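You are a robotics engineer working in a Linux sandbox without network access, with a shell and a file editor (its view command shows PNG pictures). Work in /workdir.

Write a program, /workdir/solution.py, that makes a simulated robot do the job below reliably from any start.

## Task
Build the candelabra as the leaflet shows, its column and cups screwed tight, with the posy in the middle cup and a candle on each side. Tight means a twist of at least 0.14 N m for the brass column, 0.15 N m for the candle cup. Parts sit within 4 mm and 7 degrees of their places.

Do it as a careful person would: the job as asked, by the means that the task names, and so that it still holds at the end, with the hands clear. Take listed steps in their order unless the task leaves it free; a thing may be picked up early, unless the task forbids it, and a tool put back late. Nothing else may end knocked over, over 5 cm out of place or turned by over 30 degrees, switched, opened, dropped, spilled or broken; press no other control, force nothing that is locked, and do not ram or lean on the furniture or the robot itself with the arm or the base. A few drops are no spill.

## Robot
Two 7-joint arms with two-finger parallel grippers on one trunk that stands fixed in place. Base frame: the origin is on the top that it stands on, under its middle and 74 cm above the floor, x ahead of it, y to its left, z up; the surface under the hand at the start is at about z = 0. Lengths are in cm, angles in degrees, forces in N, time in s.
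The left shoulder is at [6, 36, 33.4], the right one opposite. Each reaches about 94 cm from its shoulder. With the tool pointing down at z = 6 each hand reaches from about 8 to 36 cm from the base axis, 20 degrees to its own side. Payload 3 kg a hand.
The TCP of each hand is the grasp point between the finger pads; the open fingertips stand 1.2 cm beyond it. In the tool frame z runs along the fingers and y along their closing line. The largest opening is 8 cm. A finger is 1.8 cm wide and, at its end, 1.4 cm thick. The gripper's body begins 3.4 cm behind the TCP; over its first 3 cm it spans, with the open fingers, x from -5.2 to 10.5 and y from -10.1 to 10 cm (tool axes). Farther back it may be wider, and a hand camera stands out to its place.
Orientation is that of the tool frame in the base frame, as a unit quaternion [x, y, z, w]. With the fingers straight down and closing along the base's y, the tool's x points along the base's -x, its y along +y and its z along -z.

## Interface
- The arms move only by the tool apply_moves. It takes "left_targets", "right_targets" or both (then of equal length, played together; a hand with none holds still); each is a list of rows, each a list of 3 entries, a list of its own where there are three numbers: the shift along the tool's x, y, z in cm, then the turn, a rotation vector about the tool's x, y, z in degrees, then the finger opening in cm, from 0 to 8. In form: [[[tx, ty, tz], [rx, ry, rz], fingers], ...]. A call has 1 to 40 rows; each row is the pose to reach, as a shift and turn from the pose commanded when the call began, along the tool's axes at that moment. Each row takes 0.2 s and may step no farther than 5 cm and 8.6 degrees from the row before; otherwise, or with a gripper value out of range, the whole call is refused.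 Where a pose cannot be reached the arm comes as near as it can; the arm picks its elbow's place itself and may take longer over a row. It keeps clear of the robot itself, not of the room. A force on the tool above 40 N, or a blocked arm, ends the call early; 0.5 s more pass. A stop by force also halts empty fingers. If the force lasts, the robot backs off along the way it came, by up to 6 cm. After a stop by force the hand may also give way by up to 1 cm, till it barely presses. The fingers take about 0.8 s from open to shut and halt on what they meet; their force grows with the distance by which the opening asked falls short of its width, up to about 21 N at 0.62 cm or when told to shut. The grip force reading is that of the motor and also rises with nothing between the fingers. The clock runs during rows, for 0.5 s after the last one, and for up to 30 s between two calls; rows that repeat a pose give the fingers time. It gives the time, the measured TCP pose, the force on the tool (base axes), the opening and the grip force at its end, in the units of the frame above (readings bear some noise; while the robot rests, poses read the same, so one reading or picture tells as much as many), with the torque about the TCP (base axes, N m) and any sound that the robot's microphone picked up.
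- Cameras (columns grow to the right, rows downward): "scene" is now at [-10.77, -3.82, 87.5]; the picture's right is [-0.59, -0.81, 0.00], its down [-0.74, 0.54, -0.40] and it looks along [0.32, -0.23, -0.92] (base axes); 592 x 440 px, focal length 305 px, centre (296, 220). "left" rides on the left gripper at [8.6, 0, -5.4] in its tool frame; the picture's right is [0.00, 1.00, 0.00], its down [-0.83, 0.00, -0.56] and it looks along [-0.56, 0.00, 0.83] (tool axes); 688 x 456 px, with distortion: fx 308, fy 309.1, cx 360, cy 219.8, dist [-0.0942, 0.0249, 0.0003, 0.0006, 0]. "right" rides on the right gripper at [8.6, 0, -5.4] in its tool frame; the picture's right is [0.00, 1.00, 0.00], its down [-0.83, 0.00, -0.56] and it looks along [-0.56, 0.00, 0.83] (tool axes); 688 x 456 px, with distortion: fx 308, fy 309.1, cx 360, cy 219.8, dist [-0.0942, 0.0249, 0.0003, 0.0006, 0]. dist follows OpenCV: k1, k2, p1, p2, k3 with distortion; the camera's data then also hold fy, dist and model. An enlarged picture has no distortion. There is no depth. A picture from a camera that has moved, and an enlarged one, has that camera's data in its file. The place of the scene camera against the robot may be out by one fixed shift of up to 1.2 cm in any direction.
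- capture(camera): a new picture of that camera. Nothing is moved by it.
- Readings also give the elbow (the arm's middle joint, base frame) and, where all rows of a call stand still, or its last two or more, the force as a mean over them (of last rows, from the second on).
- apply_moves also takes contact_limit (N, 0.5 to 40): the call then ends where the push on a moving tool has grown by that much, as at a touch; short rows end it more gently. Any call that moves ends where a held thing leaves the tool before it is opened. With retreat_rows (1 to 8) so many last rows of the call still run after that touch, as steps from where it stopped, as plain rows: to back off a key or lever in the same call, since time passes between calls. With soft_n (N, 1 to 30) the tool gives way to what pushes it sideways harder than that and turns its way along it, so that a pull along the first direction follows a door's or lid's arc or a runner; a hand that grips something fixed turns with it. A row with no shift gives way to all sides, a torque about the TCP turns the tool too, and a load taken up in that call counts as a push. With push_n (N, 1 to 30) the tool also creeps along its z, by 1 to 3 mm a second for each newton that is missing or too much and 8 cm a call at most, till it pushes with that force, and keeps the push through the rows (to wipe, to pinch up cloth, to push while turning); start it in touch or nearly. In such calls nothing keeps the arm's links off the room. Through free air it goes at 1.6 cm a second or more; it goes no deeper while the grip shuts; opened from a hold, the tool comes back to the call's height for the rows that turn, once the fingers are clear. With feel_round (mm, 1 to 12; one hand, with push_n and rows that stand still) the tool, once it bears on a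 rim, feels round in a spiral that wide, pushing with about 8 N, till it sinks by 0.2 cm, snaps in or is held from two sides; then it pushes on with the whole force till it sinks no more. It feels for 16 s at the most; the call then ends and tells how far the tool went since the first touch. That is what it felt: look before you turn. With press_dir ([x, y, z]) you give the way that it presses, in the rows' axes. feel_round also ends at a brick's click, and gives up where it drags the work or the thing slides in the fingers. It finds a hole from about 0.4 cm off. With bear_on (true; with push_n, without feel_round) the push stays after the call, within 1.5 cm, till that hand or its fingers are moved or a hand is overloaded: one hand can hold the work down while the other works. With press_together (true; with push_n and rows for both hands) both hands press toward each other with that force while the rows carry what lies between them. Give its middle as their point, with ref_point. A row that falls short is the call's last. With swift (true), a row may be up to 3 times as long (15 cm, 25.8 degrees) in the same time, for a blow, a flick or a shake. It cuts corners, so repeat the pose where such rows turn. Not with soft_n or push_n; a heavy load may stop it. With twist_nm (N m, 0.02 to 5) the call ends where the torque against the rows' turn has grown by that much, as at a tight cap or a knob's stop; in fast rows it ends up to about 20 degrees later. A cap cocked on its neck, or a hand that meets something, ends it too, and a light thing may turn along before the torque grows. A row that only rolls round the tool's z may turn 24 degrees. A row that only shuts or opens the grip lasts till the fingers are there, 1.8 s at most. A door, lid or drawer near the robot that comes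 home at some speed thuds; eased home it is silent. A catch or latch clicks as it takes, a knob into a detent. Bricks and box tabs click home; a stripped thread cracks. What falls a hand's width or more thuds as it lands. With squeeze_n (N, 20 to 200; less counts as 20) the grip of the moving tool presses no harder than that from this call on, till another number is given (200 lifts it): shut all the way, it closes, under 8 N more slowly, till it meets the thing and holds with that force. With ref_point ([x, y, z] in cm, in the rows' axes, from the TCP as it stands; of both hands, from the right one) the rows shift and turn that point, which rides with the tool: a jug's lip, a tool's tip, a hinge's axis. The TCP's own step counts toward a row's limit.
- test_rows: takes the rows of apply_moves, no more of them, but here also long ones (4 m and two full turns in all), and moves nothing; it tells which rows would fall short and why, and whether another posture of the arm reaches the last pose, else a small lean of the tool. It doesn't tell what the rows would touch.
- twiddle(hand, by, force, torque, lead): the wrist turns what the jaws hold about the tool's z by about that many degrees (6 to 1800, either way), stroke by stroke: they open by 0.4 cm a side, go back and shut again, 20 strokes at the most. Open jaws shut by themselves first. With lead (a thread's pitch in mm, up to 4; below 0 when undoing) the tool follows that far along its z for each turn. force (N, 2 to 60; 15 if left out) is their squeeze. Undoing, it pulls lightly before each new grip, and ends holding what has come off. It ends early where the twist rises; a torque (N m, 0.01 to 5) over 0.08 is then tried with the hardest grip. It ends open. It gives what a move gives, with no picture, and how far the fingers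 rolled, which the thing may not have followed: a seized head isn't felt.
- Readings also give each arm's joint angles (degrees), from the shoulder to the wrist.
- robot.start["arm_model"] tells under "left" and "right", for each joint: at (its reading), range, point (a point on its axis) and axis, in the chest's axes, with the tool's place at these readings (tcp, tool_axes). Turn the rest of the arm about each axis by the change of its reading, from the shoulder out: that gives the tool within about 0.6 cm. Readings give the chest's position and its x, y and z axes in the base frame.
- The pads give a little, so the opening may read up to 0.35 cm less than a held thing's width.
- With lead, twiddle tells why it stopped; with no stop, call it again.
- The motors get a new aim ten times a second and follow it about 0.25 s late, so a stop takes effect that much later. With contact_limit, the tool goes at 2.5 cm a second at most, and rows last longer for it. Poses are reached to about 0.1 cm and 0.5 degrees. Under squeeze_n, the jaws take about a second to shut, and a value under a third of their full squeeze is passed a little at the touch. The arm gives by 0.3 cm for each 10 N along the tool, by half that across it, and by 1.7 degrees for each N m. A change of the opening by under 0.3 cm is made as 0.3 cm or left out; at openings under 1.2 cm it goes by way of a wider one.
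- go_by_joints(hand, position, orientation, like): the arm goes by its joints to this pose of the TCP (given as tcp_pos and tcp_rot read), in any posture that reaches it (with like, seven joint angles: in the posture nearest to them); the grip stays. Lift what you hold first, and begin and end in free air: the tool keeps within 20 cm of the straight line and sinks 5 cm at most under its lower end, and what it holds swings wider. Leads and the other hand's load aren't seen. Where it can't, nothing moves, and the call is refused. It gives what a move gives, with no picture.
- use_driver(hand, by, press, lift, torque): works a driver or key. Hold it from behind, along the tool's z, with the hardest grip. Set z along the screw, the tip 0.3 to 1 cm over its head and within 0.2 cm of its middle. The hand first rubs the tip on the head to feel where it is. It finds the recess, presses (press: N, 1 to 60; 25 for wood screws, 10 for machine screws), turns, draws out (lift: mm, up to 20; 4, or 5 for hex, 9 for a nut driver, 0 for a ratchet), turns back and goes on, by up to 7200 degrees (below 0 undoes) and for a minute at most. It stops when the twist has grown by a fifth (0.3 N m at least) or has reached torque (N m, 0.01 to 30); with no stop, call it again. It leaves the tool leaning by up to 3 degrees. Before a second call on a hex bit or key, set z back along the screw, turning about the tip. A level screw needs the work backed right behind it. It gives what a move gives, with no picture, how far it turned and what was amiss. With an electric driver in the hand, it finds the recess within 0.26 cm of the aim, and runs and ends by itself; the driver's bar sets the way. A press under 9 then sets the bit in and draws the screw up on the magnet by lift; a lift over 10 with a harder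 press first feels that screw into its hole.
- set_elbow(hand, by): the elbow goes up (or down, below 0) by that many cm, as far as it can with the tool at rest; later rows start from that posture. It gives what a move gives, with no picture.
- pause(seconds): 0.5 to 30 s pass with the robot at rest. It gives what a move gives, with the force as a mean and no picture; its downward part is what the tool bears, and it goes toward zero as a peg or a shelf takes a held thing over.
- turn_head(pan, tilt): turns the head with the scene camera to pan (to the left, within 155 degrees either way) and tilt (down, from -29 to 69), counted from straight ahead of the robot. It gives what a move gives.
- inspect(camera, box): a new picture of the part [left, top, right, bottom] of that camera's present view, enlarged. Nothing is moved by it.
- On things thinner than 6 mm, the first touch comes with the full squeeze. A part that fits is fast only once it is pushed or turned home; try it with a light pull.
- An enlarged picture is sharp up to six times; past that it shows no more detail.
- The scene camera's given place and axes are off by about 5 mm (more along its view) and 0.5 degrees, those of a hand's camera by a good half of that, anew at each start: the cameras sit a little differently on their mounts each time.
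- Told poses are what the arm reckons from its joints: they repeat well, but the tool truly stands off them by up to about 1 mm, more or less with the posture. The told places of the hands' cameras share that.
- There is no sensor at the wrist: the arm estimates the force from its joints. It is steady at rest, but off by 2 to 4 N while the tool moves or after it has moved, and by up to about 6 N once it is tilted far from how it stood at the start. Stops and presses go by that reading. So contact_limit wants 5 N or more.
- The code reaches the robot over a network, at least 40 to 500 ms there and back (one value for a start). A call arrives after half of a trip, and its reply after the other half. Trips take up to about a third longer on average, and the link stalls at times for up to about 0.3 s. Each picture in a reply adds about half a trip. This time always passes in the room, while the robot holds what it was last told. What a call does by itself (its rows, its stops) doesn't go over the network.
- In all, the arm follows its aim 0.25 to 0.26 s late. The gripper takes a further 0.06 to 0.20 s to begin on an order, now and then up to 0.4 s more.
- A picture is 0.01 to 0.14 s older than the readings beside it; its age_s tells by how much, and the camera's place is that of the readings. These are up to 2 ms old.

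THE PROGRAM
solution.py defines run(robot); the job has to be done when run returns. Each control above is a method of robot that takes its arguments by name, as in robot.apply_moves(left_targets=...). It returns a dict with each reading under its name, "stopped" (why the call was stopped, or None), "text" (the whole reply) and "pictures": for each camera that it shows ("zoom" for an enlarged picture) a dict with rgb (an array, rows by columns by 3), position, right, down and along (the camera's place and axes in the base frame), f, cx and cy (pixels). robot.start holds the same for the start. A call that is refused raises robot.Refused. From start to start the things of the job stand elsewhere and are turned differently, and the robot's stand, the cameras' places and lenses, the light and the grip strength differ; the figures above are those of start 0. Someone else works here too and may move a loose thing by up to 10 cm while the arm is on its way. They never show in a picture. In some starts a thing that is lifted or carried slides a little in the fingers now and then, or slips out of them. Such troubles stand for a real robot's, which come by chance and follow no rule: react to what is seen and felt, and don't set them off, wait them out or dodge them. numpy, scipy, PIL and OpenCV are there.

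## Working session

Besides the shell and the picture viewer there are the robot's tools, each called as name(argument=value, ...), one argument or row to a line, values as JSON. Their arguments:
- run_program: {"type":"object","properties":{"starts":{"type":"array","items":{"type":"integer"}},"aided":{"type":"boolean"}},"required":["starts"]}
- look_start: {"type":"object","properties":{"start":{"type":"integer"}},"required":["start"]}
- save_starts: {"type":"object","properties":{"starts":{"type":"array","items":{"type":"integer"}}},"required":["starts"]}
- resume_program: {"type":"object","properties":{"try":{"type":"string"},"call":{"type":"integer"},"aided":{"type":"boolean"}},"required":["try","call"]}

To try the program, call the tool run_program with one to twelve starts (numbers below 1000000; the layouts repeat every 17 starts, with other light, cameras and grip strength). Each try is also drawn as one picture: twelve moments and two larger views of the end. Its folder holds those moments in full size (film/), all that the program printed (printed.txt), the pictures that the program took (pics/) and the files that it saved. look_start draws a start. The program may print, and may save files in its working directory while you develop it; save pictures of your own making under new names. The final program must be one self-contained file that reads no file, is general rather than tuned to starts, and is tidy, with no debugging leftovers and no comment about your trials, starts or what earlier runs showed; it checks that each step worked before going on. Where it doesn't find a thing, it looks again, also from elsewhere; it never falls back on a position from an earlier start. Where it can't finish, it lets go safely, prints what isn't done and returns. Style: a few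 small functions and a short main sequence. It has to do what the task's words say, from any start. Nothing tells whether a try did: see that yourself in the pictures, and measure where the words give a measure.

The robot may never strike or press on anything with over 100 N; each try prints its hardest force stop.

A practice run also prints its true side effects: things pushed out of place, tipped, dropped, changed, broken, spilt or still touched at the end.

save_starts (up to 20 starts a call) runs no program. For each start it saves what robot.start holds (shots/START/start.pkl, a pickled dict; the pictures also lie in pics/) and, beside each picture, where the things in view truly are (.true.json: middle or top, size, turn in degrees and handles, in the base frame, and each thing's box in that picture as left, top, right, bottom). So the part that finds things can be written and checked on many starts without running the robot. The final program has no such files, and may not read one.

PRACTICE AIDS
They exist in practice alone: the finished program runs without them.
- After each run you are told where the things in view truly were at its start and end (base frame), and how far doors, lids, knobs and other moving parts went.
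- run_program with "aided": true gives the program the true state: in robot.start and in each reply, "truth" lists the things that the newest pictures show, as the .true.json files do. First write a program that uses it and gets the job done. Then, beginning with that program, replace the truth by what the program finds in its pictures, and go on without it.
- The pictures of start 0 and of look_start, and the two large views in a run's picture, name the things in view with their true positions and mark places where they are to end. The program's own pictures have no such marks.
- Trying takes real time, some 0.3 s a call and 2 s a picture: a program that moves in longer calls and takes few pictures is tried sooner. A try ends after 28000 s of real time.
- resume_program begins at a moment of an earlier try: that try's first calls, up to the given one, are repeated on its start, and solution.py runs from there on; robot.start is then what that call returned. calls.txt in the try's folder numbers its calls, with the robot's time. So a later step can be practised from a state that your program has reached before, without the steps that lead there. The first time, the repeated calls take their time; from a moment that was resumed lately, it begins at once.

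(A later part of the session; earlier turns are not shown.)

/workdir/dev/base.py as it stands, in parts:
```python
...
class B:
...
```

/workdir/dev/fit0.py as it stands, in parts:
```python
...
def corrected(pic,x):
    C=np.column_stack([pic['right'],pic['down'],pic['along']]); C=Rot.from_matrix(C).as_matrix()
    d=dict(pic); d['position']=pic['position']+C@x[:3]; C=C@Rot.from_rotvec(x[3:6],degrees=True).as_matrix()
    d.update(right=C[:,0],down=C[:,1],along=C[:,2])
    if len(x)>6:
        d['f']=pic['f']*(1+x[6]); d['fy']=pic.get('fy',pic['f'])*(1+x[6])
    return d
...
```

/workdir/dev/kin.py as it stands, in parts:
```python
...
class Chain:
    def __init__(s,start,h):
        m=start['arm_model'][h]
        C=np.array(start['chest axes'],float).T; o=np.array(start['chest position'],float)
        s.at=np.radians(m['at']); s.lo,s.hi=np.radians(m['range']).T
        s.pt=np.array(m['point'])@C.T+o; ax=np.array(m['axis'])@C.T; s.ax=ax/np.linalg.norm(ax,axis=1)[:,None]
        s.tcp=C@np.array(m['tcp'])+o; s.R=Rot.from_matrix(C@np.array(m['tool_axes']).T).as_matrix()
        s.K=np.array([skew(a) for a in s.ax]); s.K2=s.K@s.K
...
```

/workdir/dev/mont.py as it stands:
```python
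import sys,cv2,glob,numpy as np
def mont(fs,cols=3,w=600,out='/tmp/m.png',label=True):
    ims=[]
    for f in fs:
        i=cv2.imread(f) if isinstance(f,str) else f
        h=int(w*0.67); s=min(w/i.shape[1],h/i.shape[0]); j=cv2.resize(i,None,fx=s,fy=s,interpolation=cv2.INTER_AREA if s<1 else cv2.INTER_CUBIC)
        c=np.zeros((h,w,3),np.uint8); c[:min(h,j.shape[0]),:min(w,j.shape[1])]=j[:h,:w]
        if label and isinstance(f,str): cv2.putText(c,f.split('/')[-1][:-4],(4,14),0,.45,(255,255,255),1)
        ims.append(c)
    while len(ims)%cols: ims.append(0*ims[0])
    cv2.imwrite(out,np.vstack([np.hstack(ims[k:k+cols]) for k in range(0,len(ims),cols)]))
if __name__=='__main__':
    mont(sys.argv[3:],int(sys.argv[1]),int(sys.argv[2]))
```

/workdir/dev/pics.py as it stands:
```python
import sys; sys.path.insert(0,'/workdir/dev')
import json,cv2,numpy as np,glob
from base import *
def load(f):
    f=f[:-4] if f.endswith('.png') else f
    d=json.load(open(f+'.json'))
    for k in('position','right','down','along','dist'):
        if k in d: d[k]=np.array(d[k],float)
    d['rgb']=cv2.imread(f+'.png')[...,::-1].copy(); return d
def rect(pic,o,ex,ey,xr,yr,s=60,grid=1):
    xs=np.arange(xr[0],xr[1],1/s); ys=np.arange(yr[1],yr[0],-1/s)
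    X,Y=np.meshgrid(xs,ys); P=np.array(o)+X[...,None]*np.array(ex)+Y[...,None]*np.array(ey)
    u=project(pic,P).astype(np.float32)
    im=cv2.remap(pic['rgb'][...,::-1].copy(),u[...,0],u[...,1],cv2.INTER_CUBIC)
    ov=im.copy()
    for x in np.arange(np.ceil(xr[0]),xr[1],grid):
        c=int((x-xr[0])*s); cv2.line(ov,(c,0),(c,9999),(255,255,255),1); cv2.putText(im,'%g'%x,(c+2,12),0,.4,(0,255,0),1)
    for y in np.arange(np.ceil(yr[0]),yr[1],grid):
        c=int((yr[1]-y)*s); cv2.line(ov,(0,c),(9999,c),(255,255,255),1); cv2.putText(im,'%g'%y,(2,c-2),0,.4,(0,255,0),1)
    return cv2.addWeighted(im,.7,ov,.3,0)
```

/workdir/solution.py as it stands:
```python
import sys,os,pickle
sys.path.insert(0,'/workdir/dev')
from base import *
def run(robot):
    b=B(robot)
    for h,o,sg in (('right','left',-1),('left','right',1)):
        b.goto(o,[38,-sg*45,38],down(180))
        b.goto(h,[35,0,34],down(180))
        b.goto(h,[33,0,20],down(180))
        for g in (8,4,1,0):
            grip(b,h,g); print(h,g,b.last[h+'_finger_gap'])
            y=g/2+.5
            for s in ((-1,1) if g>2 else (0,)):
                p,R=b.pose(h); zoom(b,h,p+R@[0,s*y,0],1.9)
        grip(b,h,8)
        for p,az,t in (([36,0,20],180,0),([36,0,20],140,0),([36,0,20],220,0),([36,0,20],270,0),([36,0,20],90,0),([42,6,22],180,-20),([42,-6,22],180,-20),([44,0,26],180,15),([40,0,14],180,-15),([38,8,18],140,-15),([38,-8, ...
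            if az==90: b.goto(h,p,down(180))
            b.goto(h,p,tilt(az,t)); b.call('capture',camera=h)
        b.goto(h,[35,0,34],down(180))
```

View /tmp/m.png

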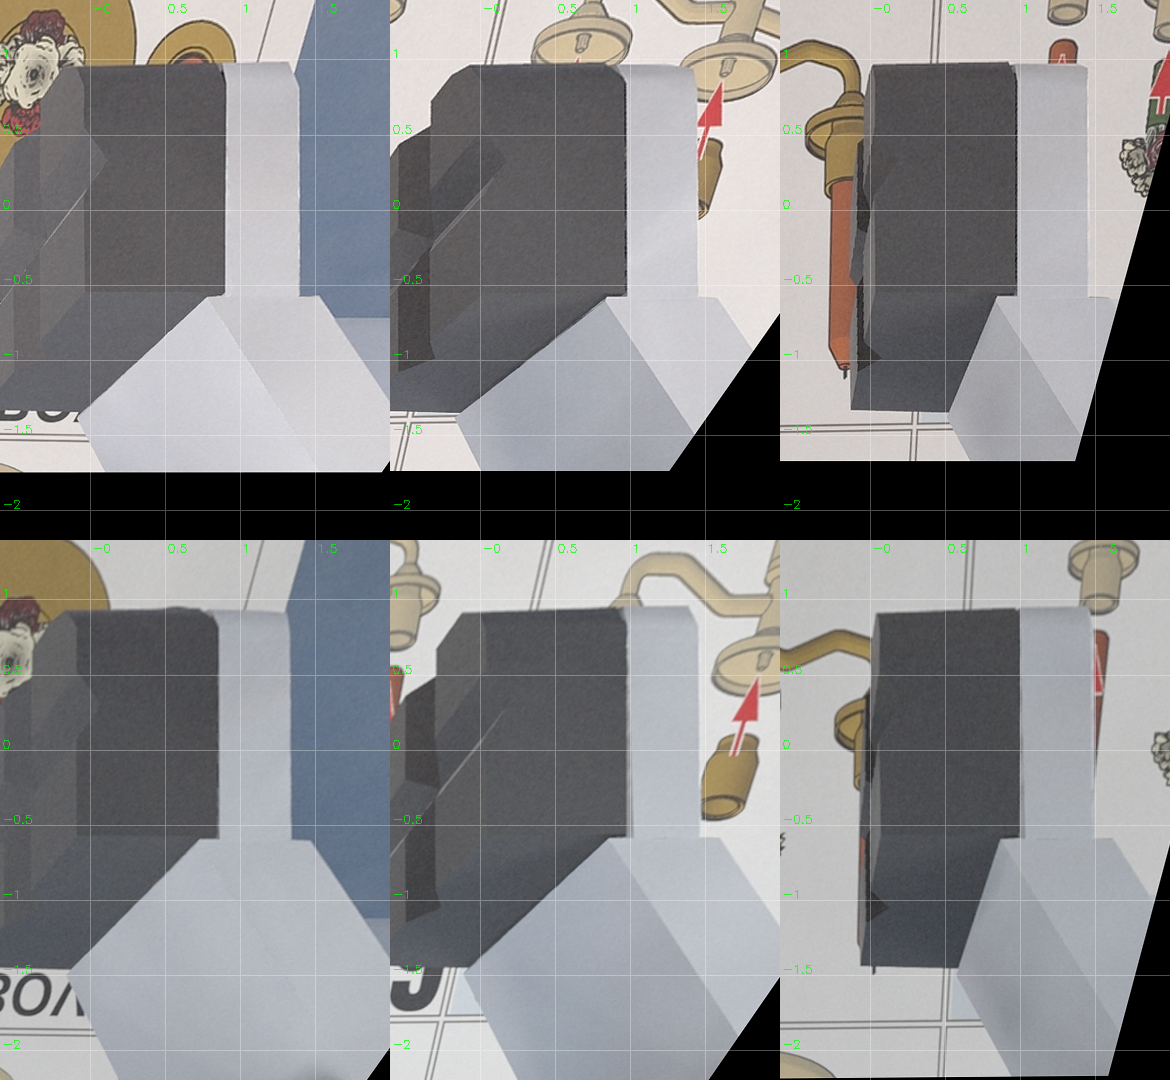

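```bash
cd /workdir
mkdir -p src; cat > src/a_geom.py <<'E'
"""Build the candelabra: column, branch, drip dishes, cups, posy and candles. Lengths in cm."""
import itertools
import math
from dataclasses import dataclass

import cv2
import numpy as np
from scipy import ndimage
from scipy.optimize import least_squares
from scipy.spatial import cKDTree
from scipy.spatial.transform import Rotation

UP = np.array([0.0, 0.0, 1.0])


class Failed(Exception):
    """A step did not work."""


# ---------------------------------------------------------------- geometry

def norm(v):
    return np.linalg.norm(v, axis=-1)


def unit(v):
    return np.asarray(v, float) / np.maximum(norm(v), 1e-9)[..., None]


def shift(x=0.0, y=0.0, z=0.0):
    T = np.eye(4)
    T[:3, 3] = x, y, z
    return T


def turn(axis, degrees):
    """Rotation about x, y or z as a 4 x 4 matrix; an array of angles gives an array of them."""
    a = np.radians(degrees)
    i, j = {'x': (1, 2), 'y': (2, 0), 'z': (0, 1)}[axis]
    T = np.tile(np.eye(4), np.shape(a) + (1, 1))
    T[..., i, i] = T[..., j, j] = np.cos(a)
    T[..., j, i], T[..., i, j] = np.sin(a), -np.sin(a)
    return T


def nudge(x):
    """The pose for a shift x[:3] and a rotation vector x[3:6] in degrees."""
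    T = shift(*x[:3])
    T[:3, :3] = Rotation.from_rotvec(x[3:6], degrees=True).as_matrix()
    return T


def between(A, B):
    """The six numbers that nudge pose A into pose B."""
    D = np.linalg.inv(A) @ B
    return np.r_[D[:3, 3], Rotation.from_matrix(D[:3, :3]).as_rotvec(degrees=True)]


def carry(T, points):
    return points @ np.swapaxes(T[..., :3, :3], -1, -2) + T[..., None, :3, 3]


def angle(a, b):
    return math.degrees(math.acos(np.clip(unit(a) @ unit(b), -1, 1)))


def bearing(v):
    return math.degrees(math.atan2(v[1], v[0]))


def pointing(origin, z):
    """A pose at origin whose z axis is z, reached by the shortest turn."""
    axis = np.cross(UP, z) if angle(UP, z) < 179 else [1, 0, 0]
    return nudge(np.r_[origin, unit(axis) * angle(UP, z)])


def tool_down(heading, lean=0.0):
    """Fingers down, camera toward the heading; a positive lean raises the camera side."""
    return turn('z', heading) @ turn('x', 180) @ turn('y', lean)


inv = np.linalg.inv
E
cat > src/c_arm.py <<'E'


# ---------------------------------------------------------------- the arms' model

def hand_balls(gap):
    """Balls (x, y, z, radius) in the tool frame that fill the gripper."""
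    fingers = [(x, s * (gap / 2 + y), z, r) for s in (-1, 1) for x, y, z, r in (
        (-0.3, 0.7, 0.4, 0.7), (0.3, 0.7, 0.4, 0.7), (-0.3, 0.7, -0.4, 0.7), (0.3, 0.7, -0.4, 0.7),
        (0, 1.5, -1.6, 1.0), (0, 1.8, -2.9, 1.2))]
    palm = [(0, y, -5.7, 2.3) for y in np.linspace(-8.2, 8.2, 9)]
    back = [(0, y, -8.3, 2.7) for y in np.linspace(-7.6, 7.6, 5)]
    fittings = [(8.9, y, -6.6, 2.2) for y in (-0.7, 0.7)] + [(5.5, 0, -8.2, 1.5)]
    fittings += [(-4.1, y, z, 1.6) for y in (-1, 1) for z in (-5.4, -7.7)]
    wrist = [(0, 0, z, 5.0) for z in (-14.5, -19.5, -24.5)]
    return np.array(fingers + palm + back + fittings + wrist, float)


class Chain:
    """Forward and closed-form inverse kinematics of one arm, with the sizes that the robot tells."""

    RADII = np.array([6.5, 6.5, 6.0, 6.0, 5.8, 5.2, 4.2, 4.2, 5.0, 5.2])

    def __init__(self, start, name):
        model = start['arm_model'][name]
        p = np.array(model['point'])
        self.shoulder = p[1] @ np.array(start['chest axes']) + start['chest position']
        self.sign = np.array([np.sign(model['axis'][0][2]), 1] * 4)[:7]
        self.low, self.high = np.sort(np.array(model['range']) * self.sign[:, None], axis=1).T
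        crank = norm(p[3] - p[2])
        self.upper = np.array([crank, 0, norm(p[2] - p[1])])
        self.fore = np.array([-crank, 0, math.sqrt(norm(p[4] - p[3]) ** 2 - crank ** 2)])
        x, y, z = (model['tcp'] - p[5]) @ np.array(model['tool_axes']).T
        self.tip = shift(-math.hypot(x, y), 0, z)

    def frames(self, q):
        """Poses of the upper arm, the forearm (at the wrist) and the tool."""
        q = np.moveaxis(q, -1, 0)
        upper = shift(*self.shoulder) @ turn('z', q[0]) @ turn('y', q[1]) @ turn('z', q[2])
        fore = upper @ shift(*self.upper) @ turn('y', q[3]) @ shift(*self.fore) @ turn('z', q[4])
        return upper, fore, fore @ turn('y', q[5]) @ self.tip @ turn('z', q[6])

    def balls(self, q):
        """Middles of the balls (RADII) that fill the links from the upper arm to the wrist."""
        upper, fore, _ = self.frames(q)
        a = np.array([(0, 0, 14), (0, 0, 24), self.upper + (0, 5, 0), self.upper - (0, 5, 0)])
        b = np.array([(0, 0, -32), (0, 0, -24), (0, 5, -16), (0, 8, -8), (0, 7.5, 0), (0, 0, 0)])
        return np.concatenate([carry(upper, a), carry(fore, b)], axis=-2)

    def solve(self, poses, step=5.0):
        """All postures for the poses, over a sweep of the last joint: (index of the pose, joints)."""
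        sweep = np.arange(self.low[6] + 4, self.high[6] - 3, step)
        index, q7 = np.repeat(np.arange(len(poses)), len(sweep)), np.tile(sweep, len(poses))
        wrist = poses[index] @ turn('z', -q7) @ inv(self.tip)
        reach, y6 = wrist[:, :3, 3] - self.shoulder, wrist[:, :3, 1]
        a, b, u = norm(self.upper), norm(self.fore), unit(reach)
        bend = (norm(reach) ** 2 - a * a - b * b) / (2 * a * b)
        q4 = np.degrees(np.arccos(bend.clip(-1, 1))) + bearing(self.upper[[2, 0]]) - bearing(self.fore[[2, 0]])
        v = self.upper + turn('y', q4)[:, :3, :3] @ self.fore
        droop = np.degrees(np.arctan2(v[:, 0], v[:, 2]))
        along = (u * y6).sum(1)
        side = y6 - along[:, None] * u
        c = -along / np.tan(np.radians(q4 - droop)) / np.maximum(norm(side), 1e-9)
        k = np.flatnonzero((abs(bend) < 1) & (abs(c) < 1))
        k, way = np.tile(k, 2), np.repeat([1, -1], len(k))
        e = c[k, None] * unit(side[k]) + (way * np.sqrt(1 - c[k] ** 2))[:, None] * np.cross(u[k], unit(side[k]))
        R = np.stack([e, np.cross(u[k], e), u[k]], -1) @ turn('y', -droop[k])[:, :3, :3]
        W = np.swapaxes(R @ turn('y', q4[k])[:, :3, :3], 1, 2) @ wrist[k, :3, :3]
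        q = np.degrees([np.arctan2(R[:, 1, 2], R[:, 0, 2]), np.arccos(R[:, 2, 2].clip(-1, 1)),
                        np.arctan2(R[:, 2, 1], -R[:, 2, 0]), np.radians(q4[k]), np.arctan2(-W[:, 0, 1], W[:, 1, 1]),
                        np.arctan2(-W[:, 2, 0], W[:, 2, 2]), np.radians(q7[k])]).T
        flipped = q * [1, -1, 1, 1, 1, 1, 1] - np.sign(q) * [180, 0, 180, 0, 0, 0, 0]
        q, index = np.vstack([q, flipped]), np.tile(index[k], 2)
        good = self.slack(q).min(1) > 1.5
        return index[good], q[good]

    def slack(self, q):
        return np.minimum(q - self.low, self.high - q)

    def follow(self, q, poses):
        """The joints that reach the poses from postures q by the least motion, and how far they miss."""
        for _ in range(7):
            tools = self.frames(q[:, None] + np.vstack([np.zeros(7), 0.1 * np.eye(7)]))[2]
            rows = (tools[..., :3, :] * [20, 20, 20, 1]).reshape(len(q), 8, 12)
            miss = (poses[:, :3] * [20, 20, 20, 1]).reshape(-1, 12) - rows[:, 0]
            J = (rows[:, 1:] - rows[:, :1]) / 0.1
            damping = 1e-4 + 0.3 * np.exp(-self.slack(q) / 1.5)
            normal = J @ np.swapaxes(J, 1, 2) + damping[..., None] * np.eye(7)
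            q = q + np.linalg.solve(normal, J @ miss[..., None])[..., 0].clip(-15, 15)
            q = q.clip(self.low + 0.5, self.high - 0.5)
        return q, norm(miss)
E
cat > /tmp/a.py <<'E'
import pickle,time
exec(open('src/a_geom.py').read()+open('src/c_arm.py').read())
np.set_printoptions(precision=2,suppress=True,linewidth=150)
for s in (0,4,9):
  st=pickle.load(open(f'shots/{s}/start.pkl','rb'))
  for h in ('left','right'):
    c=Chain(st,h); q=np.array(st[h+'_joint angles'])*c.sign
    T=c.frames(q)[2]; M=shift(*st[h+'_tcp_pos']); M[:3,:3]=Rotation.from_quat(st[h+'_tcp_rot']).as_matrix()
    i,Q=c.solve(M[None]); e=max(norm(between(M,t)) for t in c.frames(Q)[2])
    print(h,between(M,T),len(Q),e,c.upper,c.fore,c.tip[:3,3])
t=time.time(); P=shift(25,0,5)@tool_down(np.arange(0,360,1.)); i,Q=c.solve(P); print(len(Q),time.time()-t)
t=time.time(); q,m=c.follow(Q[::50],shift(0,0,8)@P[i[::50]]); print(len(q),np.percentile(m,[50,80,90]),time.time()-t)
E
./py /tmp/a.py
```

```text
left [-0.03 -0.   -0.03  0.   -0.03 -0.06] 27 4.728432471805736e-14 [ 8.25  0.   31.6 ] [-8.25  0.   38.4 ] [-8.8  0.  20.7]
right [-0.    0.02 -0.01 -0.09  0.    0.06] 37 5.224374681316603e-14 [ 8.25  0.   31.61] [-8.25  0.   38.41] [-8.79  0.   20.7 ]
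left [ 0.01 -0.05 -0.03 -0.02  0.   -0.01] 17 6.771426467000865e-14 [ 8.26  0.   31.61] [-8.26  0.   38.4 ] [-8.8  0.  20.7]
right [ 0.06 -0.02 -0.02 -0.02  0.01 -0.02] 35 6.10034943246682e-14 [ 8.25  0.   31.61] [-8.25  0.   38.4 ] [-8.8   0.   20.71]
left [-0.02 -0.01 -0.07  0.02 -0.12 -0.03] 41 4.2277084921696706e-14 [ 8.24  0.   31.61] [-8.24  0.   38.4 ] [-8.8  0.  20.7]
right [ 0.01  0.03 -0.03 -0.05 -0.03 -0.02] 25 5.0431005216162815e-14 [ 8.25  0.   31.6 ] [-8.25  0.   38.41] [-8.8  0.  20.7]
15340 0.052768707275390625
307 [0.   2.18 2.18] 0.012693166732788086
```

```bash
cd /workdir; python3 - <<'E'
import re
s=open('/tmp/a.py').read()
s+='''
k=m>1; print(Q[::50][k][:6],q[k][:6])
'''
open('/tmp/a2.py','w').write(s)
E
./py /tmp/a2.py | tail -12; cp /tmp/he_*_0.npy dev/; cat > /tmp/a.py <<'E'
from fit0 import *
x=np.load('/tmp/he_right_0.npy')[:6]
d='runs/004_start6/pics/'
L=lambda n:corrected(load(d+n),x)
a=rect(L('004_zoom'),[28.4,.8,1.3],hd(-86),-hd(4),(-1.6,10.4),(-4,4),90,.5)
b=rect(L('022_zoom'),[27.1,17.3,1.42],hd(-146),hd(-56),(-4,4),(-2,2),90,.5)
c=rect(L('016_zoom'),[12.3,7,0],[0,1,0],[0,0,1],(-4,4),(0,4),90,.5)
e=rect(L('018_zoom'),[18.2,-11.9,1.9],hd(140)*np.cos(.2)+[0,0,.2],hd(230),(-6,6),(-3.5,3.5),70,1)
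f=rect(L('027_zoom'),[29.6,35.7,2.7],[1,0,0],[0,1,0],(-4,4),(-3.5,3.5),70,.5)
o=np.zeros((1210,1800,3),np.uint8)
for im,(r,c_) in ((a,(0,0)),(b,(0,1080)),(c,(360,1080)),(e,(720,0)),(f,(720,900))): o[r:r+im.shape[0],c_:c_+im.shape[1]]=im[:1210-r,:1800-c_]
cv2.imwrite('/tmp/m.png',o)
E
./py /tmp/a.py
```

```text
307 [0.   2.18 2.18] 0.013489961624145508
[[  83.18   35.21  -28.35  121.29 -147.79  -30.91   25.  ]
 [  45.65   34.19   22.45  120.46  154.49  -29.89   75.  ]
 [  81.05   34.69  -25.55  120.88 -150.97  -30.38   15.  ]
 [  73.51   33.37  -15.48  119.69 -162.41  -29.05   20.  ]
 [  42.86   34.79   26.15  120.96  150.29  -30.49   60.  ]
 [  48.39   33.71   18.79  120.02  158.65  -29.4    45.  ]] [[  81.44   22.84  -23.89  123.42 -163.5   -32.5    40.  ]
 [  42.91   22.84   23.89  123.42  163.5   -32.5    66.35]
 [  81.44   22.84  -23.89  123.42 -163.5   -32.5    27.  ]
 [  81.44   22.84  -23.89  123.42 -163.5   -32.5    21.  ]
 [  42.91   22.84   23.89  123.42  163.5   -32.5    47.35]
 [  42.89   22.85   23.92  123.42  163.5   -32.5    40.35]]
```

View /tmp/m.png

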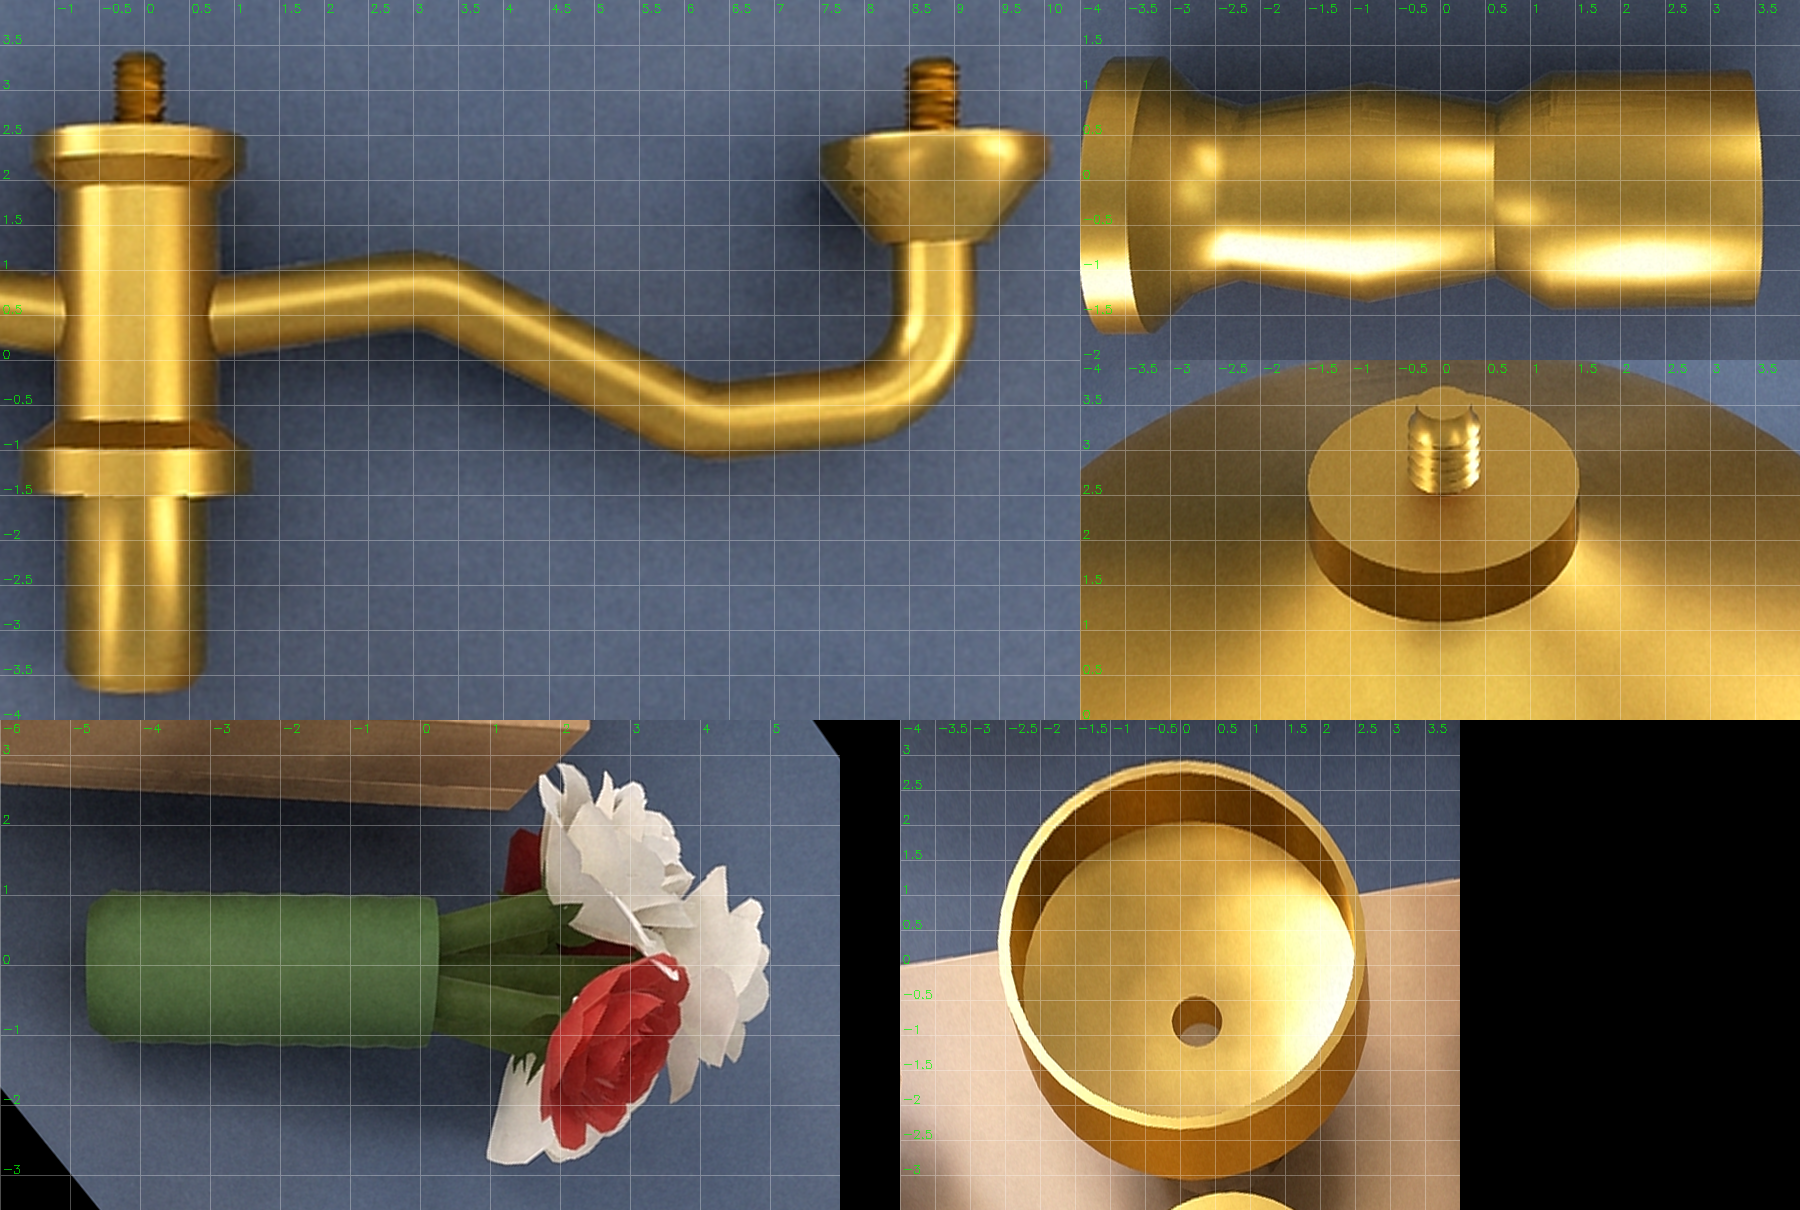

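```bash
cd /workdir
cat > /tmp/a.py <<'E'
from pics import *
import matplotlib
E
./py /tmp/a.py 2>&1 | tail -1; cat > /tmp/a.py <<'E'
from pics import *
def ab(p):
    L=np.log(cv2.GaussianBlur(p['rgb'].astype(np.float32),(0,0),.6)+6); return L[...,0]-L[...,1],L[...,1]-L[...,2],L[...,1]
for s in range(17):
    o=[]
    for c in('scene','left','right'):
        a,b,g=ab(load(f'shots/{s}/pics/000_{c}')); k=(a+b<-.38)&(g<5)
        o.append('%.2f %.2f %3d'%(np.median(a[k]),np.median(b[k]),np.exp(np.median(g[k]))))
    print(s,' | '.join(o))
fs=['runs/002_start2/pics/002_zoom','runs/002_start2/pics/003_zoom','runs/002_start2/pics/004_zoom','runs/004_start6/pics/027_zoom','runs/004_start6/pics/025_zoom','runs/005_start13/pics/029_right','runs/003_start2/pics/007_right','runs/004_start6/pics/016_zoom']
ims=[]
for f in fs:
    p=load(f); a,b,g=ab(p)
    H=np.zeros((300,450)); np.add.at(H,(np.clip(((2-b)*100).astype(int),0,299),np.clip(((a+1)*150).astype(int),0,449)),1)
    Cc=np.zeros((300,450,3)); np.add.at(Cc,(np.clip(((2-b)*100).astype(int),0,299),np.clip(((a+1)*150).astype(int),0,449)),p['rgb'][...,::-1])
    Cc=Cc/np.maximum(H,1)[...,None]; Cc[H<2]=255; Cc=Cc.astype(np.uint8)
    for v in np.arange(-1,2,.5): cv2.line(Cc,(int((v+1)*150),0),(int((v+1)*150),300),(0,0,0) if v==0 else (200,200,200)); cv2.line(Cc,(0,int((2-v)*100)),(450,int((2-v)*100)),(0,0,0) if v==0 else (200,200,200))
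    ims+=[cv2.applyColorMap(np.clip((b-a+.3)*200,0,255).astype(np.uint8),cv2.COLORMAP_JET),Cc]
from mont import mont
mont(ims,4,400)
E
./py /tmp/a.py
```

```text
ModuleNotFoundError: No module named 'matplotlib'
0 -0.18 -0.24  79 | -0.16 -0.25  77 | -0.17 -0.23  88
1 -0.17 -0.25  77 | -0.16 -0.24  49 | -0.18 -0.25  88
2 -0.16 -0.24  73 | -0.19 -0.26  78 | -0.17 -0.24  80
3 -0.19 -0.25  79 | -0.21 -0.29  67 | -0.19 -0.26  92
4 -0.18 -0.23  74 | -0.18 -0.27  55 | -0.17 -0.23  84
5 -0.17 -0.26  72 | -0.17 -0.25  67 | -0.18 -0.24  72
6 -0.17 -0.23  80 | -0.19 -0.24  79 | -0.16 -0.24  78
7 -0.19 -0.26  83 | -0.17 -0.25  80 | -0.18 -0.25  90
8 -0.18 -0.24  79 | -0.17 -0.25  96 | -0.18 -0.25  80
9 -0.18 -0.25  88 | -0.18 -0.26  71 | -0.20 -0.28  80
10 -0.18 -0.25  72 | -0.17 -0.25  80 | -0.18 -0.23  89
11 -0.19 -0.24  77 | -0.16 -0.24  61 | -0.19 -0.24  84
12 -0.18 -0.23  64 | -0.16 -0.25  93 | -0.17 -0.24  71
13 -0.17 -0.24  72 | -0.20 -0.26 117 | -0.16 -0.27  89
14 -0.16 -0.24  71 | -0.18 -0.26  75 | -0.16 -0.24  74
15 -0.26 -0.30  89 | -0.20 -0.26  89 | -0.19 -0.27  68
16 -0.18 -0.25  70 | -0.18 -0.26  96 | -0.20 -0.26  77
```

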